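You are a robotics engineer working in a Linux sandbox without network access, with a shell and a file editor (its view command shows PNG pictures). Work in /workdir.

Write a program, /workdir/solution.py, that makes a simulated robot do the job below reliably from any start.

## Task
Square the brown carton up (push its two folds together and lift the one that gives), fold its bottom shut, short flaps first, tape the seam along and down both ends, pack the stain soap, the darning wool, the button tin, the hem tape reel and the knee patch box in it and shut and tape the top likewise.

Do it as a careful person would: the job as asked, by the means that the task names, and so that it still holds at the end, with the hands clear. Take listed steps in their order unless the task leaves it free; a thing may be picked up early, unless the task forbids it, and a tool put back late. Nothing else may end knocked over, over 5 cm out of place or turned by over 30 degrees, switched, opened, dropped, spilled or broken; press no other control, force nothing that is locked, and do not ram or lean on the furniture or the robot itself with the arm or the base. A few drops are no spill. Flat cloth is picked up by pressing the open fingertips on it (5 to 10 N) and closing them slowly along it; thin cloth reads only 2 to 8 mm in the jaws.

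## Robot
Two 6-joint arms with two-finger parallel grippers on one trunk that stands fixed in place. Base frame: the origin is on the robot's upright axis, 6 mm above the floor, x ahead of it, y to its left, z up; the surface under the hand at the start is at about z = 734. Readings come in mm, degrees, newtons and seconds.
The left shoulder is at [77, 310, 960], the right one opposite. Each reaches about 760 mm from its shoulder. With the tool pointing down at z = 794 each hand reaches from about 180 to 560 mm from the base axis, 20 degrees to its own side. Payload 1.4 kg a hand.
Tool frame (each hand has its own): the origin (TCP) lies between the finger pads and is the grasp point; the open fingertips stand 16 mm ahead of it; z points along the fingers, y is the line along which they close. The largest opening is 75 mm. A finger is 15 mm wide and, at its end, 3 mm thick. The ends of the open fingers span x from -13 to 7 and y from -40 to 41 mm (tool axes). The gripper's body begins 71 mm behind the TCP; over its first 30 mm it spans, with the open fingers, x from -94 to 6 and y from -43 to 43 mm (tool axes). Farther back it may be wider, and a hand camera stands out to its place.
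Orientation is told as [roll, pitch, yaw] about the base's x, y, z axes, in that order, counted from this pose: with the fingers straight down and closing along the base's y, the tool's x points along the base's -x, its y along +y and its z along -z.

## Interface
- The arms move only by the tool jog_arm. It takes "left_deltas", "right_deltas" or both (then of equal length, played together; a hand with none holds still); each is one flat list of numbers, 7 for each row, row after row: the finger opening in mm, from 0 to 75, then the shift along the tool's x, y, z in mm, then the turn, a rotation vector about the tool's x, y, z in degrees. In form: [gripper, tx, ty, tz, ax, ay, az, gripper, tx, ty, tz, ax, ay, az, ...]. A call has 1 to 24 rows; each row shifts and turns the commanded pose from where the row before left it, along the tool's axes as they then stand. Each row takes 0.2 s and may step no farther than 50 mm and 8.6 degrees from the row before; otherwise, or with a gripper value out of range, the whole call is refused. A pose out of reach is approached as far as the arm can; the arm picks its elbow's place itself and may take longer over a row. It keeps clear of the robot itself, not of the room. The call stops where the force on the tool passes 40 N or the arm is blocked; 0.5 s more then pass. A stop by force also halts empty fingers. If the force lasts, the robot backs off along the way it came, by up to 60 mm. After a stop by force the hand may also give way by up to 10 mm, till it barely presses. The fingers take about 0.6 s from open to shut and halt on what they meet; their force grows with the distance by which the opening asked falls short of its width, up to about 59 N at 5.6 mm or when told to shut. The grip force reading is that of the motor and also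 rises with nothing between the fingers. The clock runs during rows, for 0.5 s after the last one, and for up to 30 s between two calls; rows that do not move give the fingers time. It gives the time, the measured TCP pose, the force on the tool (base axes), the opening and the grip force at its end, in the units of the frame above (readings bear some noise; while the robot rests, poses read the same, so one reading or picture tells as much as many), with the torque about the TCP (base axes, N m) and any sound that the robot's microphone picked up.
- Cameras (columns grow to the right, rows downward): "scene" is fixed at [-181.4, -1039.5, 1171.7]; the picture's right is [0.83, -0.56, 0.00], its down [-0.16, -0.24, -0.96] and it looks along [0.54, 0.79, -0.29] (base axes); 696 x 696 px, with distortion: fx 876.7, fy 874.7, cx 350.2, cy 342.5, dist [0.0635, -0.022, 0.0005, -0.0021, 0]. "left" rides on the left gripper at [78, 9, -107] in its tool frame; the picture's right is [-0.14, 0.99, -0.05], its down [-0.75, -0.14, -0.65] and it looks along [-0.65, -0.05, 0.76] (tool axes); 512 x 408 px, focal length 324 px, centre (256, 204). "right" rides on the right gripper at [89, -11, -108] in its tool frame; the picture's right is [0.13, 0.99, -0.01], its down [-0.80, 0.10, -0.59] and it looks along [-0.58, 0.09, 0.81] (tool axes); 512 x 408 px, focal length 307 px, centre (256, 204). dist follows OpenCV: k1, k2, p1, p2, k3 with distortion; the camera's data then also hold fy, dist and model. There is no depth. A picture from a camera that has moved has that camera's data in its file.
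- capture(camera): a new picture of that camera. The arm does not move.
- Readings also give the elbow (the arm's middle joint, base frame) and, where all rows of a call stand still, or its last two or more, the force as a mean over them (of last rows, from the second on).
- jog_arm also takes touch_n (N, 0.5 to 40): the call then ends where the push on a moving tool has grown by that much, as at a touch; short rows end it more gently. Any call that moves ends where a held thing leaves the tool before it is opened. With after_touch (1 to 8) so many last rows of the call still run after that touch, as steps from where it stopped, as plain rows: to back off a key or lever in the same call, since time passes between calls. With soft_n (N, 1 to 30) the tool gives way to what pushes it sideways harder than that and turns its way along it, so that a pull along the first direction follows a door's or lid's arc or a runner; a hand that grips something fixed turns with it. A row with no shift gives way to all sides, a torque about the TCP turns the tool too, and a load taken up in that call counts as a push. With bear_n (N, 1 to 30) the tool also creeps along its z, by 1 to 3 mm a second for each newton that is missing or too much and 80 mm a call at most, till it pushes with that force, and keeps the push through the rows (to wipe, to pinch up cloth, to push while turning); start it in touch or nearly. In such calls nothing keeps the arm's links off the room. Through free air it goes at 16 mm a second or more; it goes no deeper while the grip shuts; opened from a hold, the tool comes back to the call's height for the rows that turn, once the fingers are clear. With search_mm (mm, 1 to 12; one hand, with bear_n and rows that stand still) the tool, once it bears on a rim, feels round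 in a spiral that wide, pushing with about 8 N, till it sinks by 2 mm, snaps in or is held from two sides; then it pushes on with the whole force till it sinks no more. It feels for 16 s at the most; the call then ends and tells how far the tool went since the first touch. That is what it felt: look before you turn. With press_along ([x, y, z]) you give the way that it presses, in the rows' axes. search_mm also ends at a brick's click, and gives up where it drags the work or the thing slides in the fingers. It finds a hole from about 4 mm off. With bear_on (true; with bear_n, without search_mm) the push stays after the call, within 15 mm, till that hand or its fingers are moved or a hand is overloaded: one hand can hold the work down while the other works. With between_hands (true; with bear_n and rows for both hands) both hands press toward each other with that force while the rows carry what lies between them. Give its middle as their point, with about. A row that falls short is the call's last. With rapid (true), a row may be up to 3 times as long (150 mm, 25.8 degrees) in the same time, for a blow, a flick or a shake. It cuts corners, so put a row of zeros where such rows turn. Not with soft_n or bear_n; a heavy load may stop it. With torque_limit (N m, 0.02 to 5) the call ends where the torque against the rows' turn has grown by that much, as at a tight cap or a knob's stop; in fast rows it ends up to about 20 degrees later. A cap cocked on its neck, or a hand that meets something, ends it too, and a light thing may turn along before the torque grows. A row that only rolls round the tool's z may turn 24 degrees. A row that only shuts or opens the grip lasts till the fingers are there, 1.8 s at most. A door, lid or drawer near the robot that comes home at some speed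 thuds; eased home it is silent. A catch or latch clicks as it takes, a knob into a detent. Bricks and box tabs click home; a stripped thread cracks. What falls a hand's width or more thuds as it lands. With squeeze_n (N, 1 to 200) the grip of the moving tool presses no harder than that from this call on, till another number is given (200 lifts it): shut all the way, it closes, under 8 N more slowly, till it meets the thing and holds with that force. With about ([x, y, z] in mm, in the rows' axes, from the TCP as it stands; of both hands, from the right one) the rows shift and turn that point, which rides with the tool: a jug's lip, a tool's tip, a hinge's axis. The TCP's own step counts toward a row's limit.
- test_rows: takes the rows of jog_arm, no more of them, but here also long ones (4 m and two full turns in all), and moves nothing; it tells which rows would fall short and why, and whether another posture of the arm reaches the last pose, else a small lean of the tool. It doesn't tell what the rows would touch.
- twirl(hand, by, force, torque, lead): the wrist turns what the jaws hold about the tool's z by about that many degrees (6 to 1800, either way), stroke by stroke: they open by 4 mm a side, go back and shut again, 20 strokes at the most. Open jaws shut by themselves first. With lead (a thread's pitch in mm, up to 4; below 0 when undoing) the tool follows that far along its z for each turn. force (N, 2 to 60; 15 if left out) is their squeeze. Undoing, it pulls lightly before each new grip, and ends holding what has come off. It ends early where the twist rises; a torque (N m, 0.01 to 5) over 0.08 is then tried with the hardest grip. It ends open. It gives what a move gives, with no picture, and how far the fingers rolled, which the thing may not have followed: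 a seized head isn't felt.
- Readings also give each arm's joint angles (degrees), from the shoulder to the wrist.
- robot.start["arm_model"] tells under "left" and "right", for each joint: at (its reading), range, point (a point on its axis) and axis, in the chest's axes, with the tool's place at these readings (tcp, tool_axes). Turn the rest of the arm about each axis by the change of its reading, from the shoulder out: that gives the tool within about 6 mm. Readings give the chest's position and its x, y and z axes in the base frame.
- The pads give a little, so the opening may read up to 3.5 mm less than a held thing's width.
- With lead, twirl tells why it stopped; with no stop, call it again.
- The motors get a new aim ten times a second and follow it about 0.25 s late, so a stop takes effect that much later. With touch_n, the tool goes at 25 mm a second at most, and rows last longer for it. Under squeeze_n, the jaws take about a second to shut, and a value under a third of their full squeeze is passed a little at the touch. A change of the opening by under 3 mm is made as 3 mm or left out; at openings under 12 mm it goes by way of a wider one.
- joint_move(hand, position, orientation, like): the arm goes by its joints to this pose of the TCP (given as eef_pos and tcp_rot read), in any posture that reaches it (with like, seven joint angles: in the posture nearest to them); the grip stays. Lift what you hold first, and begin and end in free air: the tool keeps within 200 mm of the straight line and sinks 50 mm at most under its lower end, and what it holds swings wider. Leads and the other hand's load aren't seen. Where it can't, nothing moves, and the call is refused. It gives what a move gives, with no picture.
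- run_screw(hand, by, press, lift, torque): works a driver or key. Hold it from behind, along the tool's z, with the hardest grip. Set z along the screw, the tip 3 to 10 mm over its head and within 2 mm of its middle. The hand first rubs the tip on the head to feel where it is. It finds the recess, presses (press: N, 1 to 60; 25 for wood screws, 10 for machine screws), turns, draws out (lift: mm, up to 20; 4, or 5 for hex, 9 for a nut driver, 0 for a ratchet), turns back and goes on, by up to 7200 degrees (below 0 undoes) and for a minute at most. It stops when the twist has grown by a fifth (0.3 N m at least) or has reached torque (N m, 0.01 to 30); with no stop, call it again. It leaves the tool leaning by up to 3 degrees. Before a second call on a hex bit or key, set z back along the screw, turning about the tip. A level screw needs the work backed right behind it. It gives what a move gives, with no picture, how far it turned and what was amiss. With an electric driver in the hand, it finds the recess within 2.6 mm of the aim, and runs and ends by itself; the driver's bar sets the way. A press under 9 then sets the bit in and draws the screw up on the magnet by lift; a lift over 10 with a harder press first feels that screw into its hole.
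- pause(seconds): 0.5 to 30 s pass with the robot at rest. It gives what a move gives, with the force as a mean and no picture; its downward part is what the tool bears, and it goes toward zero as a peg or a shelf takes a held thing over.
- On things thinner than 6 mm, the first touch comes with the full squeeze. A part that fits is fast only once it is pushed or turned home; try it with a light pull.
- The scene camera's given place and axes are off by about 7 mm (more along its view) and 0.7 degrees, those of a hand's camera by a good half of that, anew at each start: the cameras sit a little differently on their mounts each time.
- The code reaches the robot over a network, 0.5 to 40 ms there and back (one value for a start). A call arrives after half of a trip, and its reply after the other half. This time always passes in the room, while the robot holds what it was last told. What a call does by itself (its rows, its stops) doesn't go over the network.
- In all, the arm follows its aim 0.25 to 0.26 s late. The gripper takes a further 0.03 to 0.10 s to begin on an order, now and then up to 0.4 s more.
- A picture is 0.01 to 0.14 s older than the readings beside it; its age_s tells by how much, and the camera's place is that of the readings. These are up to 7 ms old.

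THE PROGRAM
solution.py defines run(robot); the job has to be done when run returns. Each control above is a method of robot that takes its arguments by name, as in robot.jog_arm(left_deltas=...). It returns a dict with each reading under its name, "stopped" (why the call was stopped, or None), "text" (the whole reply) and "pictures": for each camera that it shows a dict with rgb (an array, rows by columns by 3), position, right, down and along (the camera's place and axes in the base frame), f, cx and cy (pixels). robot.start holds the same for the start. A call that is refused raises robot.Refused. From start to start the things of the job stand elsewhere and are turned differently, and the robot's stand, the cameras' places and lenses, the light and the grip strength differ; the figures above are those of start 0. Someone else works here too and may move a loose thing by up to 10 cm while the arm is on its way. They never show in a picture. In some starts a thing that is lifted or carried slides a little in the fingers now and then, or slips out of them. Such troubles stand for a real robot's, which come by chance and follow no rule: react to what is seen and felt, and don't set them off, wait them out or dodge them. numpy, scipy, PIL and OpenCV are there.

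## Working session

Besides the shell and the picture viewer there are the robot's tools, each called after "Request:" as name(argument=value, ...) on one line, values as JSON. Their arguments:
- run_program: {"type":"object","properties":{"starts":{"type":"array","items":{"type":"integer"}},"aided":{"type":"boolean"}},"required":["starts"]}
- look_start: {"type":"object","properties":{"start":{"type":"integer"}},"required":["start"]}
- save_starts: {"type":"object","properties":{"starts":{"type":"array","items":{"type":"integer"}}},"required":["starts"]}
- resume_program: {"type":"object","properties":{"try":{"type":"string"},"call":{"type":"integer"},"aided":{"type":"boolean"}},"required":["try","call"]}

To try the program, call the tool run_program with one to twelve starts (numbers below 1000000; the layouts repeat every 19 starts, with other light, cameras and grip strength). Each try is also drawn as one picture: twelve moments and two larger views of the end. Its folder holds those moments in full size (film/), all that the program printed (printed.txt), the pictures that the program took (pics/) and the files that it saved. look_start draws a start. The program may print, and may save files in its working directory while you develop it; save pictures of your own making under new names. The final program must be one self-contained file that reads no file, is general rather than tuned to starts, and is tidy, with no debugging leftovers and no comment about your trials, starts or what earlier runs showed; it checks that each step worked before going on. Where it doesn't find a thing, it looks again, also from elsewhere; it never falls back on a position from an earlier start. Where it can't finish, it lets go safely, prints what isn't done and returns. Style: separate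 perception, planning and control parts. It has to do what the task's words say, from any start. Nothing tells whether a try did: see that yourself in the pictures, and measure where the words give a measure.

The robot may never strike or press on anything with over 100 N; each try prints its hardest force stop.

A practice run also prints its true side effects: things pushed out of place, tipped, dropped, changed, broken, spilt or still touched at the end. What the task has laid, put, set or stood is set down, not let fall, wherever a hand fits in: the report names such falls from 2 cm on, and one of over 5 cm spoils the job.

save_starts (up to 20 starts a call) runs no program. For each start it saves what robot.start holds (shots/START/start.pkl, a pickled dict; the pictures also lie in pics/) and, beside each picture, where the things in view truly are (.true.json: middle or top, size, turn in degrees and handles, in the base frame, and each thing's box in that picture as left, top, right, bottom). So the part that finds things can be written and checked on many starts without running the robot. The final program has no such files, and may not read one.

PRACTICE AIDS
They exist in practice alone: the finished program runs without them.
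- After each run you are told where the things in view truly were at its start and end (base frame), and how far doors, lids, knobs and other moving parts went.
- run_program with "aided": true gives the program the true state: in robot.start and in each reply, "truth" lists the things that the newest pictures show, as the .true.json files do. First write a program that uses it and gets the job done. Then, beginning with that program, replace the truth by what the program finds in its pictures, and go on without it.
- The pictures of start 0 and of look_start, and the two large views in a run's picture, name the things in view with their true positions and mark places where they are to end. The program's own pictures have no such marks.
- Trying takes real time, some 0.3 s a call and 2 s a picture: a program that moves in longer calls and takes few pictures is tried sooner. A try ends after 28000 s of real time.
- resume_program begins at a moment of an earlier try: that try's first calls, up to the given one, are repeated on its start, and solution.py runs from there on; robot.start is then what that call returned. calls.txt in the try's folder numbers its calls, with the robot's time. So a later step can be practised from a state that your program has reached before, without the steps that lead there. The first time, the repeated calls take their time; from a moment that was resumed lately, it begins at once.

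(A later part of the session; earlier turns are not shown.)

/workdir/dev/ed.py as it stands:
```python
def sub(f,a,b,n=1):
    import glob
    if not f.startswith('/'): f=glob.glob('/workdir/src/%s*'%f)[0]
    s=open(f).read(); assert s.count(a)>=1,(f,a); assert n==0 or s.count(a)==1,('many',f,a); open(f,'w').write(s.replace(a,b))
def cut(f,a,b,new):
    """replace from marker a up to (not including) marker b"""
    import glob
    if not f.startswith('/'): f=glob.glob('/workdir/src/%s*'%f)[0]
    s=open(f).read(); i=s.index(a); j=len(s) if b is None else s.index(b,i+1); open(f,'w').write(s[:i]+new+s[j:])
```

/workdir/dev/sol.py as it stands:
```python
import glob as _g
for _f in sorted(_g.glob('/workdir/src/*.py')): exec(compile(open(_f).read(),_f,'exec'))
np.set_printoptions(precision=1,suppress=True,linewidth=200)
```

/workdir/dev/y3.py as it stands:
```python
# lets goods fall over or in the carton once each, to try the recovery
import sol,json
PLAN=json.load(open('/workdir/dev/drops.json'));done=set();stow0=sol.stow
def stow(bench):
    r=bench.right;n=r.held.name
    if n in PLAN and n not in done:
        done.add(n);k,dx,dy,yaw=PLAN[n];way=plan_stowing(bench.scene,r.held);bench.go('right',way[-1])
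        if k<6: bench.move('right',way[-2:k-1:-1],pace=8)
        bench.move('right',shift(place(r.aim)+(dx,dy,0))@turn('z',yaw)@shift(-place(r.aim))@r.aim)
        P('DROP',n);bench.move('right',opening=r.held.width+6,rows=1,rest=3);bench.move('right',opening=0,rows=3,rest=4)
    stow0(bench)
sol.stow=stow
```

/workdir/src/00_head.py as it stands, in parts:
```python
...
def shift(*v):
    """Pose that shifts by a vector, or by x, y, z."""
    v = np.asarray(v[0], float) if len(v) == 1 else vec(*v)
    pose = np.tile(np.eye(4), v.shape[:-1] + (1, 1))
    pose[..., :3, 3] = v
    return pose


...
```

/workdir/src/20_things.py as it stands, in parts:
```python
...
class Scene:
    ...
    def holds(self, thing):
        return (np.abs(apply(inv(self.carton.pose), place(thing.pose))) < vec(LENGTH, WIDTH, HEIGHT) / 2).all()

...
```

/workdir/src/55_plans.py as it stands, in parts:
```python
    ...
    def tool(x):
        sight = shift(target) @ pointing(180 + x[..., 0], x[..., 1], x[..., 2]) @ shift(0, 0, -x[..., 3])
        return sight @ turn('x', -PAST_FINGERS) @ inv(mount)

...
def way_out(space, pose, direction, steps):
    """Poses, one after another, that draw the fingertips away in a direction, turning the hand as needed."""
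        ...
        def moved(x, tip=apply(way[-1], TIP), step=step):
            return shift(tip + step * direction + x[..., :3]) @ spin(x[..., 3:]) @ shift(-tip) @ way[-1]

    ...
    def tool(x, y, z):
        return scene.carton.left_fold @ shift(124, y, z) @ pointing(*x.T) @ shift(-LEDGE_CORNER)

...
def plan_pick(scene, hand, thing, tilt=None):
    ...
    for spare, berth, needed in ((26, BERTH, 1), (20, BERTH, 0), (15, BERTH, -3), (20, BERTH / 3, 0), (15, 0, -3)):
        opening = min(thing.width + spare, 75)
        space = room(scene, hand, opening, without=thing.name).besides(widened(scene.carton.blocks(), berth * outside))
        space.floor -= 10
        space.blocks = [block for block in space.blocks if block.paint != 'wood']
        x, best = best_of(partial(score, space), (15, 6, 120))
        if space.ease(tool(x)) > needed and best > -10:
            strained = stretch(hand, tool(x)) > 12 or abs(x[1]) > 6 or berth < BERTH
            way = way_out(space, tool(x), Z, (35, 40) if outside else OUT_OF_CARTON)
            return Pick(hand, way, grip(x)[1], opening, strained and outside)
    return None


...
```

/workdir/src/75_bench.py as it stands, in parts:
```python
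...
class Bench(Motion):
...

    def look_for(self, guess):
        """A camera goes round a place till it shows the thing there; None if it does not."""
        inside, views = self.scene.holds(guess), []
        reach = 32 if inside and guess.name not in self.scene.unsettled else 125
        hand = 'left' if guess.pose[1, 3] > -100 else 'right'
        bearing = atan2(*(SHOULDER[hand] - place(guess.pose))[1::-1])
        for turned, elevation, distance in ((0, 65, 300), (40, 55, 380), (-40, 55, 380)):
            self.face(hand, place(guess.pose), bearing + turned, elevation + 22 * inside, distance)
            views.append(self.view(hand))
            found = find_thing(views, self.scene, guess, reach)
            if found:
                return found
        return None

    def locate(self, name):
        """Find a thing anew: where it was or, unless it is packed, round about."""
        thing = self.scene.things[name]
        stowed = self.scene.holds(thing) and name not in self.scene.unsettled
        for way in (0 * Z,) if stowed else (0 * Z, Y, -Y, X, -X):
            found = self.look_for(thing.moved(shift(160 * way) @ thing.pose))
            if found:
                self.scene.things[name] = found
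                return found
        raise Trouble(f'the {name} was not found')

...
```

Request:
resume_program(try="110_start209", call=452, aided=true)

```text
start 209: the program ran to its end; ended at 982 s after 18 calls; force stops 0; side effects: parcel soap was dropped, not set down; stain soap was let fall 21 cm into its place; picture: runs/111_start209/film.png
truly, at the start (base frame, mm): stain soap middle [551.0, 109.0, 752.0], turned -174.0 degrees; brown carton inside top [454.0, -152.0, 811.0], turned -72.0 degrees; darning wool middle [459.0, 69.0, 758.0], turned 110.0 degrees; button tin middle [356.0, 53.0, 752.0], turned -112.0 degrees; hem tape reel middle [458.0, 171.0, 752.0], turned 121.0 degrees; knee patch box middle [358.0, 139.0, 749.0], turned -122.0 degrees; brown carton left bottom flap middle [405.0, -131.0, 741.0], turned to 0.0 degrees (shut 90.0, open 0.0); brown carton front bottom flap middle [412.0, -166.0, 734.0], turned to 0.0 degrees (shut 90.0, open 0.0); brown carton back bottom flap middle [458.0, -308.0, 743.0], turned to 0.0 degrees (shut 90.0, open 0.0); brown carton left wall middle [486.0, -105.0, 741.0], turned to 2.0 degrees (shut 90.0, open 0.0); brown carton right bottom flap middle [472.0, -341.0, 737.0], turned to -0.0 degrees (shut 90.0, open 0.0); brown carton back wall middle [542.0, -281.0, 743.0], turned to 178.0 degrees (shut 90.0, open 0.0); brown carton right wall middle [553.0, -315.0, 737.0], turned to 2.0 degrees (shut 90.0, open 0.0); brown carton left top flap middle [567.0, -79.0, 741.0], turned to 0.0 degrees (shut 90.0, open 0.0); brown carton front top flap middle [581.0, -111.0, 734.0], turned to 0.0 degrees (shut 90.0, open 0.0); brown carton back top flap middle [627.0, -254.0,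 743.0], turned to 0.0 degrees (shut 90.0, open 0.0)
truly, at the end (base frame, mm): brown carton middle [510.0, -203.0, 785.0], turned -85.0 degrees; stain soap middle [430.0, -205.0, 752.0], turned -142.0 degrees; darning wool middle [459.0, 70.0, 758.0], turned 109.0 degrees; button tin middle [356.0, 54.0, 752.0], turned -112.0 degrees; hem tape reel middle [458.0, 172.0, 752.0], turned 120.0 degrees; knee patch box middle [357.0, 140.0, 749.0], turned -122.0 degrees; brown carton back top flap middle [356.0, -222.0, 874.0], turned to -1.0 degrees (shut 90.0, open 0.0); brown carton right top flap middle [443.0, -324.0, 870.0], turned to 0.0 degrees (shut 90.0, open 0.0); goods board middle [461.0, 111.0, 735.0], turned -85.0 degrees; brown carton back wall middle [357.0, -222.0, 785.0], turned to 92.5 degrees (shut 90.0, open 0.0); brown carton right wall middle [443.0, -324.0, 785.0], turned to 87.5 degrees (shut 90.0, open 0.0); brown carton left top flap middle [424.0, -101.0, 870.0], turned to -0.0 degrees (shut 90.0, open 0.0); brown carton front top flap middle [509.0, -203.0, 874.0], turned to 1.1 degrees (shut 90.0, open 0.0); brown carton left wall middle [424.0, -101.0, 785.0], turned to 87.5 degrees (shut 90.0, open 0.0); brown carton back bottom flap middle [395.0, -218.0, 734.0], turned to 90.2 degrees (shut 90.0, open 0.0); brown carton right bottom flap middle [438.0, -286.0, 738.0], turned to 89.9 degrees (shut 90.0, open 0.0)
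truly, parts that move: brown carton left bottom flap turns from 90 (shut) to 0 (open) degrees: 0 at the start, 0 to 153.7 on the way, 89.9 at the end; brown carton front bottom flap turns from 90 (shut) to 0 (open) degrees: 0 at the start, -4.2 to 90.4 on the way, 89.9 at the end; brown carton back bottom flap turns from 90 (shut) to 0 (open) degrees: 0 at the start, -9.8 to 90.4 on the way, 90.2 at the end; brown carton left wall turns from 90 (shut) to 0 (open) degrees: 2 at the start, 2 to 135 on the way, 87.5 at the end; brown carton right bottom flap turns from 90 (shut) to 0 (open) degrees: -0 at the start, -0 to 151.6 on the way, 89.9 at the end; brown carton back wall turns from 90 (shut) to 0 (open) degrees: 178 at the start, 45 to 178 on the way, 92.5 at the end; brown carton right wall turns from 90 (shut) to 0 (open) degrees: 2 at the start, 2 to 135 on the way, 87.5 at the end; brown carton left top flap turns from 90 (shut) to 0 (open) degrees: 0 at the start, 0 to 0 on the way, -0 at the end
457 Setback: a thing slipped out of the fingers.
^^^^^
  File "/workdir/dev/lab.py", line 135, in g
    def g(b): state['step']=k;mark('step');fn(b)
                                           ~~^^^
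  File "/workdir/src/90_job.py", line 71, in pack_all
    if content_with(scene.things[name]) and not (bench.left.held or bench.right.held):
       ~~~~~~~~~~~~^^^^^^^^^^^^^^^^^^^^
  File "/workdir/src/20_things.py", line 206, in packed
    return passed and self.holds(thing) and thing.name not in self.unsettled
                                                              ^^^^^^^^^^^^^^
AttributeError: 'Scene' object has no attribute 'unsettled'
```

```bash
cd /workdir && sed -i 's/^import sol,json/import sol,json\nbench.scene.unsettled={bench.right.held.name}/' dev/y3.py && echo '{"stain soap":[6,-20,10,10],"darning wool":[3,0,0,0],"button tin":[3,0,0,0],"hem tape reel":[2,0,0,0],"knee patch box":[3,0,0,0]}' > dev/drops.json
```

```text
(no output)
```

Request:
resume_program(try="110_start209", call=452, aided=true)

```text
start 209: the program ran to its end; ended at 2102 s after 530 calls; force stops 0; side effects: parcel soap was dropped, not set down; parcel wool was dropped, not set down; parcel tin was dropped, not set down; parcel reel was dropped, not set down; parcel patches was dropped, not set down; stain soap was let fall 20 cm into its place; picture: runs/112_start209/film.png
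truly, at the start (base frame, mm): stain soap middle [551.0, 109.0, 752.0], turned -174.0 degrees; brown carton inside top [454.0, -152.0, 811.0], turned -72.0 degrees; darning wool middle [459.0, 69.0, 758.0], turned 110.0 degrees; button tin middle [356.0, 53.0, 752.0], turned -112.0 degrees; hem tape reel middle [458.0, 171.0, 752.0], turned 121.0 degrees; knee patch box middle [358.0, 139.0, 749.0], turned -122.0 degrees; brown carton left bottom flap middle [405.0, -131.0, 741.0], turned to 0.0 degrees (shut 90.0, open 0.0); brown carton front bottom flap middle [412.0, -166.0, 734.0], turned to 0.0 degrees (shut 90.0, open 0.0); brown carton back bottom flap middle [458.0, -308.0, 743.0], turned to 0.0 degrees (shut 90.0, open 0.0); brown carton left wall middle [486.0, -105.0, 741.0], turned to 2.0 degrees (shut 90.0, open 0.0); brown carton right bottom flap middle [472.0, -341.0, 737.0], turned to -0.0 degrees (shut 90.0, open 0.0); brown carton back wall middle [542.0, -281.0, 743.0], turned to 178.0 degrees (shut 90.0, open 0.0); brown carton right wall middle [553.0, -315.0, 737.0], turned to 2.0 degrees (shut 90.0, open 0.0); brown carton left top flap middle [567.0, -79.0, 741.0], turned to 0.0 degrees (shut 90.0, open 0.0); brown carton front top flap middle [581.0, -111.0, 734.0], turned to 0.0 degrees (shut 90.0, open 0.0); brown carton back top flap middle [627.0, -254.0, 743.0], turned to 0.0 degrees (shut 90.0, open 0.0)
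truly, at the end (base frame, mm): brown carton middle [515.0, -203.0, 785.0], turned -86.0 degrees; darning wool middle [407.0, -209.0, 758.0], turned 5.0 degrees; button tin middle [462.0, -272.0, 753.0], turned 151.0 degrees; hem tape reel middle [408.0, -213.0, 792.0], turned -70.0 degrees; brown carton back top flap middle [361.0, -221.0, 874.0], turned to -1.0 degrees (shut 90.0, open 0.0); brown carton right top flap middle [447.0, -324.0, 870.0], turned to -1.5 degrees (shut 90.0, open 0.0); brown carton left top flap middle [430.0, -100.0, 870.0], turned to -0.0 degrees (shut 90.0, open 0.0); brown carton back wall middle [362.0, -221.0, 785.0], turned to 92.5 degrees (shut 90.0, open 0.0); brown carton right wall middle [446.0, -323.0, 785.0], turned to 87.5 degrees (shut 90.0, open 0.0); brown carton front top flap middle [516.0, -203.0, 874.0], turned to -1.4 degrees (shut 90.0, open 0.0); brown carton left wall middle [430.0, -100.0, 785.0], turned to 87.5 degrees (shut 90.0, open 0.0); brown carton back bottom flap middle [400.0, -218.0, 734.0], turned to 90.0 degrees (shut 90.0, open 0.0); brown carton right bottom flap middle [442.0, -285.0, 738.0], turned to 89.7 degrees (shut 90.0, open 0.0); goods board middle [461.0, 111.0, 735.0], turned -85.0 degrees; red tape gun middle [492.0, -554.0, 761.0], turned -7.0 degrees
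truly, parts that move: brown carton left bottom flap turns from 90 (shut) to 0 (open) degrees: 0 at the start, 0 to 90 on the way, 89.7 at the end; brown carton front bottom flap turns from 90 (shut) to 0 (open) degrees: 0 at the start, 0 to 90 on the way, 90 at the end; brown carton back bottom flap turns from 90 (shut) to 0 (open) degrees: 0 at the start, 0 to 90.2 on the way, 90 at the end; brown carton left wall turns from 90 (shut) to 0 (open) degrees: 2 at the start, 2 to 87.5 on the way, 87.5 at the end; brown carton right bottom flap turns from 90 (shut) to 0 (open) degrees: -0 at the start, -0 to 90 on the way, 89.7 at the end; brown carton back wall turns from 90 (shut) to 0 (open) degrees: 178 at the start, 92.5 to 178 on the way, 92.5 at the end; brown carton right wall turns from 90 (shut) to 0 (open) degrees: 2 at the start, 2 to 87.5 on the way, 87.5 at the end; brown carton left top flap turns from 90 (shut) to 0 (open) degrees: 0 at the start, 0 to 0 on the way, -0 at the end
457 Setback: a thing slipped out of the fingers.
473 Setback: the stain soap is out of reach.
489 Setback: the stain soap is out of reach.
504 Setback: the stain soap is out of reach.
519 Setback: the stain soap is out of reach.
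534 Setback: the stain soap is out of reach.
549 Setback: the stain soap is out of reach.
601 Setback: a thing slipped out of the fingers.
624 Setback: the fingers did not get round the darning wool.
649 Setback: the fingers did not get round the darning wool.
673 Setback: the fingers did not get round the darning wool.
697 Setback: the fingers did not get round the darning wool.
729 Setback: a thing slipped out of the fingers.
807 Setback: a thing slipped out of the fingers.
830 Setback: a thing slipped out of the fingers.
847 Setback: the fingers missed the hem tape reel.
866 Setback: a thing slipped out of the fingers.
947 Setback: a thing slipped out of the fingers.
955 Setback: the knee patch box is out of reach.
962 Setback: the knee patch box is out of reach.
969 Setback: the knee patch box is out of reach.
976 Setback: the knee patch box is out of reach.
```

```bash
cd /workdir && f=runs/112_start209/log.txt; show(){ awk -v a=$1 -v b=$2 '{n=($1=="MARK"||$1=="#")?$2:$1; if(n+0>0)c=n+0; if(c>=a&&c<=b)print}' $f | sed -E 's/ t0 sq[0-9]+ u\[[^]]*\]//; s/ sim.*//; s/ \([0-9.]+s\)//' | cut -c1-130; }; show 470 473; echo; show 613 625; echo; show 710 724; echo; show 816 850
```

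```text
470 == find_thing [355 139 744] y58 
      true [357 140 749] y58
MARK 470 stain soap
472 go:48 R[431 -219 905] m[0 -1 -1] F[0 0 -1] g75
473 == find_thing [475 -186 749] y-85 
      true [479 -185 753] y-73
!! Setback: the stain soap is out of reach.

613 park:51 L[315 321 1065] m[-1 0 0] F[0 0 1] g75
614 go:48 R[371 -188 927] m[-1 0 0] F[0 0 0] g74
615 == find_thing [397 -211 754] y-85 
      true [400 -210 758] y-86
618 go:48 R[409 -214 954] m[-1 -1 -1] F[0 0 0] g65
619 == still_there [398 -211 752] y-85 
      true [400 -210 758] y-85
621 take:14 R[407 -212 779] m[2 -3 -2] F[0 -1 2] g65
622 take:15 R[406 -213 776] m[3 -2 2] F[0 -1 3] g65
623 take:16 R[406 -216 771] m[-8 1 -18] F[1 2 -10] g65
624 take:17 R[407 -216 772] m[-9 2 -19] F[1 3 -12] g65
!! Setback: the fingers did not get round the darning wool.
625 back_off:66 R[406 -217 771] m[1 1 0] F[0 0 -1] g65

710 == find_thing [355 139 744] y57 
      true [357 140 749] y58
MARK 710 button tin
711 go:48 L[302 69 884] m[0 -1 -1] F[0 0 0] g75
712 == find_thing [352 53 748] y11 
      true [356 54 752] y10
713 park:51 L[314 321 1066] m[0 0 -1] F[0 0 0] g75
714 go:48 R[362 56 822] m[-4 1 -2] F[0 1 0] g74
715 == still_there [354 57 746] y11 
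      true [356 54 752] y11
716 take:14 R[358 57 782] m[-1 1 -2] F[1 1 -1] g74
717 take:15 R[357 57 780] m[-1 1 0] F[0 1 -1] g74
718 take:16 R[358 59 746] m[-1 0 -1] F[0 1 -1] g74
719 take:17 R[358 59 746] m[-1 0 -1] F[0 1 -2] g74
720 take:22 R[358 59 746] m[-1 0 -1] F[0 1 -1] g52
721 take:29 R[359 59 746] m[-2 0 3] F[-1 -1 2] g52 held[4 -1 4]
722 take:29 R[358 57 754] m[-1 2 0] F[0 1 0] g52 held[3 -1 4]
723 take:30 R[360 59 822] m[-4 -1 -2] F[0 0 0] g52 held[3 -1 4]
MARK 723 button tin

816 go:48 R[369 -187 938] m[-1 0 -2] F[0 0 0] g73
817 == find_thing [440 -266 783] y-82 
      true [394 -208 792] y-85
818 go:48 C[430 -212 785] y94 R[441 -264 975] m[0 0 1] F[0 0 1] g73
819 == still_there [449 -277 781] y-82 
      true [394 -208 792] y-82
820 go:48 R[416 -242 935] m[-1 1 0] F[0 1 1] g73
821 == find_thing [447 -273 773] y-81 
      true [394 -208 792] y-82
MARK 821 hem tape reel
822 == find_thing [447 -273 773] y-80 
      true [394 -208 792] y-81
823 go:48 C[430 -212 785] y95 R[443 -267 964] m[-1 0 2] F[0 0 1] g73
825 take:14 C[430 -213 785] y95 R[441 -267 791] m[2 0 0] F[0 0 1] g73
826 take:15 R[441 -267 789] m[2 -1 1] F[0 0 1] g73
827 take:16 C[431 -213 785] y95 R[446 -268 766] m[1 -1 -1] F[1 0 1] g73
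828 take:17 R[446 -269 766] m[1 -1 -1] F[1 -1 0] g73
829 take:22 R[448 -269 765] m[-1 -1 0] F[0 0 2] g44
830 take:29 R[448 -268 766] m[-1 -1 3] F[0 0 1] g6 held[-53 64 19]
!! Setback: a thing slipped out of the fingers.
831 back_off:70 C[431 -212 785] y95 R[447 -263 830] m[-1 -1 -1] F[0 0 1] g0
832 go:48 R[290 -298 993] m[0 -1 1] F[0 0 0] g75
833 go:48 L[308 15 1011] m[-1 1 0] F[0 0 -1] g75
835 == find_carton C[429 -213 780] y95 
      true C[431 -212 785] y95
836 go:48 L[305 152 889] m[0 -1 -1] F[0 0 0] g75
837 == find_thing [354 139 744] y57 
      true [357 140 749] y58
MARK 837 hem tape reel
838 go:48 C[431 -213 785] y95 R[426 -250 927] m[1 2 0] F[0 0 0] g75
839 == find_thing [449 -273 773] y94 
      true [395 -208 792] y95
840 go:48 C[431 -212 785] y95 R[445 -265 967] m[-2 0 -1] F[0 0 0] g75
841 == still_there [450 -276 772] y94 
      true [395 -208 792] y94
843 take:14 C[431 -213 785] y95 R[445 -269 791] m[1 1 -1] F[0 0 1] g75
844 take:15 R[444 -269 790] m[2 1 0] F[0 1 1] g75
845 take:16 C[433 -213 785] y96 R[449 -268 766] m[0 -2 0] F[0 0 0] g74
846 take:17 R[450 -268 766] m[0 -2 0] F[0 -1 0] g74
847 take:22 R[450 -268 765] m[-1 -2 1] F[0 0 0] g42
!! Setback: the fingers missed the hem tape reel.
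848 back_off:66 R[450 -268 765] m[-1 -2 1] F[0 0 0] g69
849 back_off:70 R[449 -262 827] m[-3 -4 -1] F[0 -1 0] g69
850 go:48 R[291 -297 993] m[0 -1 1] F[0 0 0] g72
```

```bash
cd /workdir && cat > /tmp/e3.py <<'E'
import sys; sys.path.insert(0,'/workdir/dev')
from ed import *
sub('75','def look_for(self, guess):','def look_for(self, guess, reach):')
sub('75','''        reach = 32 if inside and guess.name not in self.scene.unsettled else 125
''','')
sub('75','''        stowed = self.scene.holds(thing) and name not in self.scene.unsettled
        for way in (0 * Z,) if stowed else (0 * Z, Y, -Y, X, -X):
            found = self.look_for(thing.moved(shift(160 * way) @ thing.pose))
''','''        searches = [(thing, 32)] if self.scene.holds(thing) else []
        if not searches or name in self.scene.unsettled:
            searches += [(thing.moved(shift(160 * way) @ thing.pose), 125) for way in (0 * Z, Y, -Y, X, -X)]
        for search in searches:
            found = self.look_for(*search)
''')
sub('55','''            way = way_out(space, tool(x), Z, (35, 40) if outside else OUT_OF_CARTON)
''','''            first, *further = (35, 40) if outside else OUT_OF_CARTON
            way = np.r_[[tool(x)], way_out(space, shift(first * Z) @ tool(x), Z, further)]
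''')
E
python3 /tmp/e3.py; f=runs/112_start209/log.txt; show(){ awk -v a=$1 -v b=$2 '{n=($1=="MARK"||$1=="#")?$2:$1; if(n+0>0)c=n+0; if(c>=a&&c<=b)print}' $f | sed -E 's/ t0 sq[0-9]+ u\[[^]]*\]//; s/ sim.*//; s/ \([0-9.]+s\)//' | cut -c1-130; }; show 740 790 | grep -v "go:48\|park"; show 953 955; time dev/dryall 19
```

```text
740 == find_thing [420 -281 748] y-86 
      true [424 -280 753] y-86
743 == still_there [420 -281 748] y-86 
      true [424 -280 753] y-86
745 take:14 C[429 -211 785] y94 R[430 -291 773] m[1 1 -3] F[1 0 -3] g74
746 take:15 R[431 -291 773] m[0 1 -2] F[1 0 -2] g74
747 take:16 C[429 -211 785] y94 R[424 -287 750] m[-3 -2 -5] F[0 0 -2] g74
748 take:17 C[429 -211 785] y94 R[423 -285 748] m[-2 -3 -2] F[1 -2 -5] g74
749 take:22 R[423 -287 746] m[-2 -2 -1] F[0 -1 -2] g53
750 take:29 R[423 -287 746] m[0 -1 2] F[0 -1 -2] g53 held[2 2 5]
751 take:29 C[429 -212 785] y95 R[427 -287 756] m[-4 -2 -4] F[1 -1 -3] g53 held[2 2 4]
752 take:30 R[432 -289 944] m[-1 0 1] F[0 0 1] g53 held[0 2 4]
MARK 752 button tin
754 == find_held [447 -280 953] y-85 
      true [446 -277 958] y-85 was [446 -279 954] y-85
755 == still_there C[429 -210 782] y93 t1 sq93 u[1 -2 -2 1] 
      true C[429 -212 785] y95
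757 lay_down:36 C[429 -211 785] y95 R[446 -282 782] m[2 -1 0] F[0 0 1] g53 held[1 3 6]
758 lay_down:38 C[429 -212 785] y95 R[452 -281 759] m[-3 -2 -2] F[0 -1 1] g53 held[1 3 6]
759 lay_down:40 C[429 -212 785] y94 R[450 -280 754] m[-1 -3 2] F[0 0 -2] g53 held[1 3 6]
760 lay_down:47 R[449 -279 754] m[-1 -4 0] F[1 -1 0] g53 held[2 2 6]
761 lay_down:49 C[429 -212 785] y95 R[450 -280 755] m[-2 -3 0] F[0 -1 0] g62
763 lay_down:50 C[430 -213 785] y94 R[449 -280 955] m[-1 -3 1] F[0 0 0] g62
766 == find_thing [449 -272 748] y-87 
      true [454 -273 753] y-86
MARK 766 hem tape reel
768 == find_thing [454 173 748] y14 
      true [458 172 752] y14
770 == still_there [455 173 747] y14 
      true [458 172 752] y14
771 take:14 L[457 174 776] m[1 -1 0] F[0 0 1] g75
772 take:15 L[456 173 776] m[2 0 1] F[0 0 1] g75
773 take:16 L[458 173 742] m[-1 1 -1] F[0 0 0] g75
774 take:17 L[456 173 739] m[2 0 2] F[0 0 1] g75
775 take:22 L[456 173 739] m[2 0 2] F[0 0 3] g46
776 take:29 L[451 174 740] m[7 -1 6] F[0 0 4] g46 held[5 0 4]
777 take:29 L[450 175 744] m[8 -1 6] F[1 0 4] g46 held[4 0 3]
778 take:30 L[458 173 815] m[0 0 1] F[0 0 0] g46 held[4 0 0]
782 lay_down:36 C[430 -213 785] y94 L[392 55 777] m[3 -2 0] F[0 0 0] g46 held[3 0 0]
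783 lay_down:38 L[395 52 743] m[0 2 -1] F[0 0 1] g46 held[4 0 1]
784 lay_down:40 L[394 52 743] m[0 1 -1] F[0 0 -3] g46 held[4 0 1]
785 lay_down:47 L[394 52 743] m[0 1 0] F[0 0 1] g46 held[4 0 0]
786 lay_down:49 L[395 53 744] m[-1 1 -1] F[0 0 1] g68
787 lay_down:50 C[430 -213 785] y95 L[395 54 815] m[0 0 1] F[0 0 1] g68
MARK 787 hem tape reel
789 == find_thing [394 54 749] y-49 
      true [397 54 752] y-50
953 park:51 L[317 321 1065] m[-3 0 -1] F[-1 0 2] g75
954 go:48 R[436 -184 924] m[2 3 -2] F[0 1 0] g74
955 == find_thing [464 -212 770] y-86 
      true [468 -210 776] y-86
!! Setback: the knee patch box is out of reach.
plain OK: 19
real	6m29.302s
user	11m27.927s
sys	0m1.775s
```

```bash
cd /workdir && dev/build /workdir/old/solution_113.py | tail -3; rm -rf old/src113; cp -r src old/src113; dev/use "real='all'"
```

```text
(no output)
```

Request:
run_program(starts=[214,215,216,217,218,219,220,221,222,223,224,225], aided=true)

```text
start 214: the program ran to its end; ended at 1846 s after 886 calls; force stops 0; side effects: none; picture: runs/113_start214/film.png
truly, at the start (base frame, mm): brown carton middle [468.0, -118.0, 747.0], turned -97.0 degrees; stain soap middle [377.0, 186.0, 765.0], turned 97.0 degrees; brown carton inside top [424.0, -112.0, 823.0], turned -97.0 degrees; darning wool middle [451.0, 122.0, 771.0], turned -119.0 degrees; button tin middle [349.0, 96.0, 764.0], turned 165.0 degrees; hem tape reel middle [455.0, 202.0, 765.0], turned -130.0 degrees; knee patch box middle [558.0, 150.0, 762.0], turned 85.0 degrees; goods board middle [458.0, 139.0, 748.0], turned -90.0 degrees; brown carton left bottom flap middle [389.0, -72.0, 753.0], turned to 0.0 degrees (shut 90.0, open 0.0); brown carton front bottom flap middle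 [380.0, -107.0, 747.0], turned to 0.0 degrees (shut 90.0, open 0.0); brown carton back bottom flap middle [361.0, -255.0, 756.0], turned to 0.0 degrees (shut 90.0, open 0.0); brown carton left wall middle [473.0, -83.0, 753.0], turned to 2.0 degrees (shut 90.0, open 0.0); brown carton right bottom flap middle [360.0, -291.0, 749.0], turned to -0.0 degrees (shut 90.0, open 0.0); brown carton back wall middle [449.0, -267.0, 756.0], turned to 178.0 degrees (shut 90.0, open 0.0); brown carton right wall middle [444.0, -302.0, 749.0], turned to 2.0 degrees (shut 90.0, open 0.0); brown carton left top flap middle [557.0, -94.0, 753.0], turned to 0.0 degrees (shut 90.0, open 0.0)
truly, at the end (base frame, mm): brown carton middle [476.0, -115.0, 797.0], turned 0.0 degrees; brown carton left top flap middle [405.0, -190.0, 844.0], turned to 90.0 degrees (shut 90.0, open 0.0); brown carton back top flap middle [482.0, -231.0, 848.0], turned to 90.3 degrees (shut 90.0, open 0.0); brown carton left wall middle [367.0, -192.0, 797.0], turned to 87.4 degrees (shut 90.0, open 0.0); brown carton back wall middle [482.0, -269.0, 797.0], turned to 92.6 degrees (shut 90.0, open 0.0); brown carton front top flap middle [476.0, -153.0, 848.0], turned to 90.3 degrees (shut 90.0, open 0.0); red tape gun middle [488.0, -506.0, 774.0], turned 9.0 degrees; goods board middle [458.0, 139.0, 748.0], turned -90.0 degrees; brown carton right top flap middle [553.0, -194.0, 844.0], turned to 90.0 degrees (shut 90.0, open 0.0); brown carton back bottom flap middle [482.0, -231.0, 747.0], turned to 90.0 degrees (shut 90.0, open 0.0)
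truly, parts that move: brown carton left bottom flap turns from 90 (shut) to 0 (open) degrees: 0 at the start, -0.8 to 151.8 on the way, 89.7 at the end; brown carton front bottom flap turns from 90 (shut) to 0 (open) degrees: 0 at the start, -3.7 to 90.4 on the way, 90 at the end; brown carton back bottom flap turns from 90 (shut) to 0 (open) degrees: 0 at the start, -10.8 to 90.3 on the way, 90 at the end; brown carton left wall turns from 90 (shut) to 0 (open) degrees: 2 at the start, 2 to 135 on the way, 87.4 at the end; brown carton right bottom flap turns from 90 (shut) to 0 (open) degrees: -0 at the start, -0.6 to 151.5 on the way, 89.7 at the end; brown carton back wall turns from 90 (shut) to 0 (open) degrees: 178 at the start, 45 to 178 on the way, 92.6 at the end; brown carton right wall turns from 90 (shut) to 0 (open) degrees: 2 at the start, 2 to 135 on the way, 87.4 at the end; brown carton left top flap turns from 90 (shut) to 0 (open) degrees: 0 at the start, 0 to 148.7 on the way, 90 at the end
884 The carton is packed and sealed.

start 215: the program ran to its end; ended at 879 s after 398 calls; force stops 0; side effects: none; picture: runs/113_start215/film.png
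truly, at the start (base frame, mm): brown carton middle [488.0, -57.0, 750.0], turned -84.0 degrees; stain soap middle [485.0, 163.0, 768.0], turned 95.0 degrees; brown carton inside top [443.0, -62.0, 826.0], turned -84.0 degrees; darning wool middle [353.0, 201.0, 774.0], turned 70.0 degrees; button tin middle [368.0, 126.0, 767.0], turned 10.0 degrees; hem tape reel middle [458.0, 238.0, 768.0], turned -122.0 degrees; knee patch box middle [535.0, 250.0, 765.0], turned -31.0 degrees; brown carton left bottom flap middle [400.0, -31.0, 756.0], turned to 0.0 degrees (shut 90.0, open 0.0); brown carton front bottom flap middle [399.0, -67.0, 750.0], turned to 0.0 degrees (shut 90.0, open 0.0); brown carton back bottom flap middle [415.0, -216.0, 759.0], turned to 0.0 degrees (shut 90.0, open 0.0); brown carton left wall middle [484.0, -22.0, 756.0], turned to 2.0 degrees (shut 90.0, open 0.0); brown carton right bottom flap middle [422.0, -250.0, 752.0], turned to -0.0 degrees (shut 90.0, open 0.0); brown carton back wall middle [503.0, -206.0, 759.0], turned to 178.0 degrees (shut 90.0, open 0.0); brown carton left top flap middle [568.0, -14.0, 756.0], turned to 0.0 degrees (shut 90.0, open 0.0); brown carton right wall middle [507.0, -242.0, 752.0], turned to 2.0 degrees (shut 90.0, open 0.0); brown carton front top flap middle [576.0, -48.0, 750.0], turned to 0.0 degrees (shut 90.0, open 0.0)
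truly, at the end (base frame, mm): brown carton middle [458.0, -121.0, 874.0], turned -178.0 degrees; stain soap middle [485.0, 163.0, 768.0], turned 95.0 degrees; brown carton inside top [460.0, -198.0, 919.0], turned -178.0 degrees; darning wool middle [353.0, 201.0, 774.0], turned 70.0 degrees; button tin middle [368.0, 126.0, 767.0], turned 10.0 degrees; hem tape reel middle [458.0, 238.0, 768.0], turned -122.0 degrees; knee patch box middle [535.0, 250.0, 765.0], turned -31.0 degrees; brown carton right bottom flap middle [383.0, -202.0, 921.0], turned to 90.7 degrees (shut 90.0, open 0.0); brown carton back bottom flap middle [455.0, -237.0, 925.0], turned to 90.3 degrees (shut 90.0, open 0.0); brown carton right wall middle [345.0, -202.0, 874.0], turned to 87.4 degrees (shut 90.0, open 0.0); brown carton back wall middle [456.0, -275.0, 874.0], turned to 92.6 degrees (shut 90.0, open 0.0); brown carton front bottom flap middle [459.0, -159.0, 925.0], turned to 90.4 degrees (shut 90.0, open 0.0); brown carton right top flap middle [345.0, -201.0, 790.0], turned to -0.0 degrees (shut 90.0, open 0.0); brown carton left bottom flap middle [531.0, -194.0, 920.0], turned to 92.0 degrees (shut 90.0, open 0.0); brown carton back top flap middle [456.0, -274.0, 786.0], turned to 2.1 degrees (shut 90.0, open 0.0); brown carton left wall middle [569.0, -195.0, 874.0], turned to 87.4 degrees (shut 90.0, open 0.0)
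truly, parts that move: brown carton left bottom flap turns from 90 (shut) to 0 (open) degrees: 0 at the start, -0.4 to 153.9 on the way, 92 at the end; brown carton front bottom flap turns from 90 (shut) to 0 (open) degrees: 0 at the start, -4.5 to 90.4 on the way, 90.4 at the end; brown carton back bottom flap turns from 90 (shut) to 0 (open) degrees: 0 at the start, -10.9 to 90.3 on the way, 90.3 at the end; brown carton left wall turns from 90 (shut) to 0 (open) degrees: 2 at the start, 2 to 135 on the way, 87.4 at the end; brown carton right bottom flap turns from 90 (shut) to 0 (open) degrees: -0 at the start, -0 to 151.9 on the way, 90.7 at the end; brown carton back wall turns from 90 (shut) to 0 (open) degrees: 178 at the start, 45 to 178 on the way, 92.6 at the end; brown carton left top flap turns from 90 (shut) to 0 (open) degrees: 0 at the start, 0 to 1.7 on the way, 1.3 at the end; brown carton right wall turns from 90 (shut) to 0 (open) degrees: 2 at the start, 2 to 135 on the way, 87.4 at the end
353 Setback: a move was cut short (out of reach).
375 Setback: the fingers did not get onto the long flaps.
388 Setback: the fingers did not get onto the long flaps.
395 Not done: tape the bottom, turn the carton over, pack the goods, fold the top shut, tape the top (the tape does not hold).

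start 216: the program ran to its end; ended at 1886 s after 889 calls; force stops 0; side effects: none; picture: runs/113_start216/film.png
truly, at the start (base frame, mm): stain soap middle [374.0, 167.0, 767.0], turned 13.0 degrees; brown carton inside top [452.0, -125.0, 826.0], turned -88.0 degrees; darning wool middle [472.0, 114.0, 773.0], turned 96.0 degrees; button tin middle [396.0, 86.0, 767.0], turned 166.0 degrees; hem tape reel middle [459.0, 180.0, 767.0], turned -138.0 degrees; knee patch box middle [573.0, 154.0, 764.0], turned 73.0 degrees; brown carton left bottom flap middle [411.0, -91.0, 755.0], turned to 0.0 degrees (shut 90.0, open 0.0); brown carton front bottom flap middle [408.0, -126.0, 749.0], turned to 0.0 degrees (shut 90.0, open 0.0); brown carton back bottom flap middle [413.0, -276.0, 758.0], turned to 0.0 degrees (shut 90.0, open 0.0); brown carton left wall middle [495.0, -88.0, 755.0], turned to 2.0 degrees (shut 90.0, open 0.0); brown carton right bottom flap middle [418.0, -311.0, 752.0], turned to -0.0 degrees (shut 90.0, open 0.0); brown carton back wall middle [502.0, -273.0, 758.0], turned to 178.0 degrees (shut 90.0, open 0.0); goods board middle [474.0, 135.0, 750.0], turned -74.0 degrees; brown carton left top flap middle [580.0, -85.0, 755.0], turned to 0.0 degrees (shut 90.0, open 0.0); brown carton right wall middle [503.0, -308.0, 752.0], turned to 2.0 degrees (shut 90.0, open 0.0); brown carton front top flap middle [585.0, -120.0, 749.0], turned to 0.0 degrees (shut 90.0, open 0.0)
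truly, at the end (base frame, mm): brown carton middle [458.0, -83.0, 800.0], turned 2.0 degrees; brown carton left top flap middle [391.0, -161.0, 846.0], turned to 90.2 degrees (shut 90.0, open 0.0); brown carton back top flap middle [469.0, -198.0, 850.0], turned to 90.3 degrees (shut 90.0, open 0.0); brown carton left wall middle [353.0, -164.0, 800.0], turned to 87.4 degrees (shut 90.0, open 0.0); brown carton back wall middle [471.0, -236.0, 800.0], turned to 92.6 degrees (shut 90.0, open 0.0); brown carton front top flap middle [460.0, -121.0, 850.0], turned to 90.3 degrees (shut 90.0, open 0.0); goods board middle [474.0, 135.0, 750.0], turned -74.0 degrees; red tape gun middle [509.0, -526.0, 776.0], turned -19.0 degrees; brown carton back bottom flap middle [469.0, -198.0, 749.0], turned to 90.0 degrees (shut 90.0, open 0.0)
truly, parts that move: brown carton left bottom flap turns from 90 (shut) to 0 (open) degrees: 0 at the start, 0 to 153.6 on the way, 89.7 at the end; brown carton front bottom flap turns from 90 (shut) to 0 (open) degrees: 0 at the start, -5.2 to 90.4 on the way, 90 at the end; brown carton back bottom flap turns from 90 (shut) to 0 (open) degrees: 0 at the start, -11.5 to 90.4 on the way, 90 at the end; brown carton left wall turns from 90 (shut) to 0 (open) degrees: 2 at the start, 2 to 135 on the way, 87.4 at the end; brown carton right bottom flap turns from 90 (shut) to 0 (open) degrees: -0 at the start, -0 to 152.2 on the way, 89.7 at the end; brown carton back wall turns from 90 (shut) to 0 (open) degrees: 178 at the start, 45 to 178 on the way, 92.6 at the end; brown carton left top flap turns from 90 (shut) to 0 (open) degrees: 0 at the start, 0 to 149.5 on the way, 90.2 at the end; brown carton right wall turns from 90 (shut) to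 0 (open) degrees: 2 at the start, 2 to 135 on the way, 87.4 at the end
887 The carton is packed and sealed.

start 217: the program ran to its end; ended at 1873 s after 897 calls; force stops 0; side effects: none; picture: runs/113_start217/film.png
truly, at the start (base frame, mm): brown carton middle [526.0, -53.0, 752.0], turned -95.0 degrees; stain soap middle [537.0, 215.0, 770.0], turned 165.0 degrees; brown carton inside top [482.0, -49.0, 828.0], turned -95.0 degrees; darning wool middle [366.0, 217.0, 776.0], turned 38.0 degrees; button tin middle [345.0, 134.0, 769.0], turned 156.0 degrees; hem tape reel middle [439.0, 232.0, 770.0], turned -178.0 degrees; knee patch box middle [473.0, 146.0, 767.0], turned 3.0 degrees; brown carton back bottom flap middle [424.0, -194.0, 761.0], turned to 0.0 degrees (shut 90.0, open 0.0); brown carton front bottom flap middle [438.0, -44.0, 752.0], turned to 0.0 degrees (shut 90.0, open 0.0); brown carton left bottom flap middle [445.0, -10.0, 758.0], turned to 0.0 degrees (shut 90.0, open 0.0); brown carton right bottom flap middle [424.0, -229.0, 754.0], turned to -0.0 degrees (shut 90.0, open 0.0); goods board middle [450.0, 188.0, 753.0], turned -80.0 degrees; brown carton back wall middle [512.0, -202.0, 761.0], turned to 178.0 degrees (shut 90.0, open 0.0); brown carton left wall middle [529.0, -18.0, 758.0], turned to 2.0 degrees (shut 90.0, open 0.0); brown carton back top flap middle [601.0, -210.0, 761.0], turned to 0.0 degrees (shut 90.0, open 0.0); brown carton front top flap middle [615.0, -61.0, 752.0], turned to 0.0 degrees (shut 90.0, open 0.0)
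truly, at the end (base frame, mm): brown carton middle [468.0, -97.0, 802.0], turned 0.0 degrees; brown carton left top flap middle [396.0, -173.0, 849.0], turned to 90.1 degrees (shut 90.0, open 0.0); brown carton back top flap middle [471.0, -212.0, 853.0], turned to 90.3 degrees (shut 90.0, open 0.0); brown carton left wall middle [358.0, -174.0, 802.0], turned to 88.5 degrees (shut 90.0, open 0.0); brown carton back wall middle [471.0, -251.0, 802.0], turned to 91.5 degrees (shut 90.0, open 0.0); goods board middle [450.0, 188.0, 753.0], turned -80.0 degrees; brown carton front top flap middle [468.0, -135.0, 853.0], turned to 90.3 degrees (shut 90.0, open 0.0); red tape gun middle [575.0, -457.0, 779.0], turned 6.0 degrees
truly, parts that move: brown carton back bottom flap turns from 90 (shut) to 0 (open) degrees: 0 at the start, -9.4 to 90.4 on the way, 90 at the end; brown carton front bottom flap turns from 90 (shut) to 0 (open) degrees: 0 at the start, -3.9 to 90.4 on the way, 90 at the end; brown carton left bottom flap turns from 90 (shut) to 0 (open) degrees: 0 at the start, 0 to 153.1 on the way, 89.7 at the end; brown carton right bottom flap turns from 90 (shut) to 0 (open) degrees: -0 at the start, -0 to 152 on the way, 89.7 at the end; brown carton back wall turns from 90 (shut) to 0 (open) degrees: 178 at the start, 45 to 178 on the way, 91.5 at the end; brown carton left wall turns from 90 (shut) to 0 (open) degrees: 2 at the start, 2 to 135 on the way, 88.5 at the end; brown carton back top flap turns from 90 (shut) to 0 (open) degrees: 0 at the start, -2 to 90.3 on the way, 90.3 at the end; brown carton front top flap turns from 90 (shut) to 0 (open) degrees: 0 at the start, -1.3 to 90.4 on the way, 90.3 at the end
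895 The carton is packed and sealed.

start 218: the program ran to its end; ended at 2086 s after 1001 calls; force stops 0; side effects: none; picture: runs/113_start218/film.png
truly, at the start (base frame, mm): brown carton middle [488.0, -166.0, 741.0], turned -89.0 degrees; stain soap middle [585.0, 63.0, 759.0], turned -68.0 degrees; brown carton inside top [444.0, -167.0, 818.0], turned -89.0 degrees; darning wool middle [485.0, 57.0, 765.0], turned 61.0 degrees; button tin middle [385.0, 93.0, 759.0], turned 161.0 degrees; hem tape reel middle [525.0, 137.0, 759.0], turned 171.0 degrees; knee patch box middle [403.0, 161.0, 756.0], turned 139.0 degrees; brown carton left bottom flap middle [403.0, -133.0, 748.0], turned to 0.0 degrees (shut 90.0, open 0.0); brown carton front bottom flap middle [399.0, -168.0, 741.0], turned to 0.0 degrees (shut 90.0, open 0.0); goods board middle [491.0, 101.0, 742.0], turned -102.0 degrees; brown carton back bottom flap middle [403.0, -318.0, 750.0], turned to 0.0 degrees (shut 90.0, open 0.0); brown carton left wall middle [488.0, -131.0, 748.0], turned to 2.0 degrees (shut 90.0, open 0.0); brown carton right bottom flap middle [407.0, -353.0, 744.0], turned to -0.0 degrees (shut 90.0, open 0.0); brown carton back wall middle [492.0, -316.0, 750.0], turned to 178.0 degrees (shut 90.0, open 0.0); brown carton right wall middle [492.0, -351.0, 744.0], turned to 2.0 degrees (shut 90.0, open 0.0); brown carton left top flap middle [572.0, -129.0, 748.0], turned to 0.0 degrees (shut 90.0, open 0.0)
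truly, at the end (base frame, mm): brown carton middle [479.0, -103.0, 792.0], turned 0.0 degrees; brown carton left top flap middle [408.0, -178.0, 838.0], turned to 91.0 degrees (shut 90.0, open 0.0); brown carton back top flap middle [485.0, -219.0, 842.0], turned to 90.2 degrees (shut 90.0, open 0.0); brown carton left wall middle [370.0, -179.0, 792.0], turned to 87.4 degrees (shut 90.0, open 0.0); brown carton back wall middle [484.0, -257.0, 792.0], turned to 92.6 degrees (shut 90.0, open 0.0); brown carton front top flap middle [479.0, -141.0, 842.0], turned to 90.3 degrees (shut 90.0, open 0.0); red tape gun middle [505.0, -558.0, 768.0], turned 9.0 degrees; brown carton back bottom flap middle [485.0, -219.0, 741.0], turned to 90.0 degrees (shut 90.0, open 0.0)
truly, parts that move: brown carton left bottom flap turns from 90 (shut) to 0 (open) degrees: 0 at the start, 0 to 153.9 on the way, 89.7 at the end; brown carton front bottom flap turns from 90 (shut) to 0 (open) degrees: 0 at the start, -5.5 to 90.4 on the way, 90 at the end; brown carton back bottom flap turns from 90 (shut) to 0 (open) degrees: 0 at the start, -11.8 to 90.4 on the way, 90 at the end; brown carton left wall turns from 90 (shut) to 0 (open) degrees: 2 at the start, 2 to 135 on the way, 87.4 at the end; brown carton right bottom flap turns from 90 (shut) to 0 (open) degrees: -0 at the start, -0 to 153.2 on the way, 89.7 at the end; brown carton back wall turns from 90 (shut) to 0 (open) degrees: 178 at the start, 45 to 178 on the way, 92.6 at the end; brown carton right wall turns from 90 (shut) to 0 (open) degrees: 2 at the start, 2 to 135 on the way, 87.4 at the end; brown carton left top flap turns from 90 (shut) to 0 (open) degrees: 0 at the start, 0 to 151.7 on the way, 91 at the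 end
630 Setback: the fingers missed the knee patch box.
900 Setback: the tape was not heard to run down the near end and to part there.
999 The carton is packed and sealed.

start 219: the program ran to its end; ended at 1885 s after 889 calls; force stops 0; side effects: none; picture: runs/113_start219/film.png
truly, at the start (base frame, mm): brown carton middle [525.0, -123.0, 743.0], turned -81.0 degrees; stain soap middle [551.0, 136.0, 761.0], turned 147.0 degrees; brown carton inside top [480.0, -129.0, 820.0], turned -81.0 degrees; darning wool middle [463.0, 81.0, 767.0], turned 104.0 degrees; button tin middle [367.0, 96.0, 761.0], turned -126.0 degrees; hem tape reel middle [470.0, 169.0, 761.0], turned 101.0 degrees; knee patch box middle [354.0, 183.0, 758.0], turned -73.0 degrees; brown carton front bottom flap middle [437.0, -136.0, 743.0], turned to 0.0 degrees (shut 90.0, open 0.0); brown carton left bottom flap middle [435.0, -101.0, 750.0], turned to 0.0 degrees (shut 90.0, open 0.0); brown carton back bottom flap middle [459.0, -284.0, 752.0], turned to 0.0 degrees (shut 90.0, open 0.0); brown carton left wall middle [519.0, -88.0, 750.0], turned to 2.0 degrees (shut 90.0, open 0.0); brown carton right bottom flap middle [468.0, -318.0, 746.0], turned to -0.0 degrees (shut 90.0, open 0.0); brown carton back wall middle [547.0, -271.0, 752.0], turned to 178.0 degrees (shut 90.0, open 0.0); brown carton right wall middle [552.0, -306.0, 746.0], turned to 2.0 degrees (shut 90.0, open 0.0); brown carton left top flap middle [603.0, -75.0, 750.0], turned to 0.0 degrees (shut 90.0, open 0.0); brown carton front top flap middle [612.0, -109.0, 743.0], turned to 0.0 degrees (shut 90.0, open 0.0)
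truly, at the end (base frame, mm): brown carton middle [464.0, -96.0, 794.0], turned 0.0 degrees; brown carton left top flap middle [394.0, -172.0, 840.0], turned to 90.7 degrees (shut 90.0, open 0.0); brown carton back top flap middle [471.0, -211.0, 844.0], turned to 90.3 degrees (shut 90.0, open 0.0); brown carton left wall middle [356.0, -173.0, 794.0], turned to 87.5 degrees (shut 90.0, open 0.0); brown carton back wall middle [471.0, -250.0, 794.0], turned to 92.5 degrees (shut 90.0, open 0.0); brown carton front top flap middle [464.0, -134.0, 844.0], turned to 90.3 degrees (shut 90.0, open 0.0); goods board middle [457.0, 133.0, 744.0], turned -97.0 degrees; red tape gun middle [521.0, -530.0, 770.0], turned 1.0 degrees; brown carton back bottom flap middle [471.0, -211.0, 743.0], turned to 90.0 degrees (shut 90.0, open 0.0)
truly, parts that move: brown carton front bottom flap turns from 90 (shut) to 0 (open) degrees: 0 at the start, -4.3 to 90.4 on the way, 90 at the end; brown carton left bottom flap turns from 90 (shut) to 0 (open) degrees: 0 at the start, -0.7 to 153 on the way, 89.7 at the end; brown carton back bottom flap turns from 90 (shut) to 0 (open) degrees: 0 at the start, -9.4 to 90.4 on the way, 90 at the end; brown carton left wall turns from 90 (shut) to 0 (open) degrees: 2 at the start, 2 to 135 on the way, 87.5 at the end; brown carton right bottom flap turns from 90 (shut) to 0 (open) degrees: -0 at the start, -0 to 152.7 on the way, 89.7 at the end; brown carton back wall turns from 90 (shut) to 0 (open) degrees: 178 at the start, 45 to 178 on the way, 92.5 at the end; brown carton right wall turns from 90 (shut) to 0 (open) degrees: 2 at the start, 2 to 135 on the way, 87.5 at the end; brown carton left top flap turns from 90 (shut) to 0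 (open) degrees: 0 at the start, 0 to 152 on the way, 90.7 at the end
887 The carton is packed and sealed.

start 220: the program ran to its end; ended at 1928 s after 914 calls; force stops 0; side effects: none; picture: runs/113_start220/film.png
truly, at the start (base frame, mm): brown carton middle [471.0, -161.0, 742.0], turned -97.0 degrees; stain soap middle [602.0, 121.0, 760.0], turned 18.0 degrees; brown carton inside top [426.0, -155.0, 818.0], turned -97.0 degrees; darning wool middle [381.0, 121.0, 766.0], turned -23.0 degrees; button tin middle [416.0, 40.0, 759.0], turned 132.0 degrees; hem tape reel middle [458.0, 134.0, 760.0], turned -48.0 degrees; knee patch box middle [514.0, 86.0, 757.0], turned 134.0 degrees; brown carton back bottom flap middle [364.0, -298.0, 751.0], turned to 0.0 degrees (shut 90.0, open 0.0); brown carton front bottom flap middle [382.0, -150.0, 742.0], turned to 0.0 degrees (shut 90.0, open 0.0); brown carton left bottom flap middle [391.0, -115.0, 748.0], turned to 0.0 degrees (shut 90.0, open 0.0); brown carton right bottom flap middle [363.0, -334.0, 744.0], turned to -0.0 degrees (shut 90.0, open 0.0); brown carton back wall middle [452.0, -309.0, 751.0], turned to 178.0 degrees (shut 90.0, open 0.0); brown carton left wall middle [475.0, -126.0, 748.0], turned to 2.0 degrees (shut 90.0, open 0.0); brown carton right wall middle [447.0, -344.0, 744.0], turned to 2.0 degrees (shut 90.0, open 0.0); goods board middle [486.0, 107.0, 743.0], turned -69.0 degrees; brown carton back top flap middle [540.0, -320.0, 751.0], turned to 0.0 degrees (shut 90.0, open 0.0)
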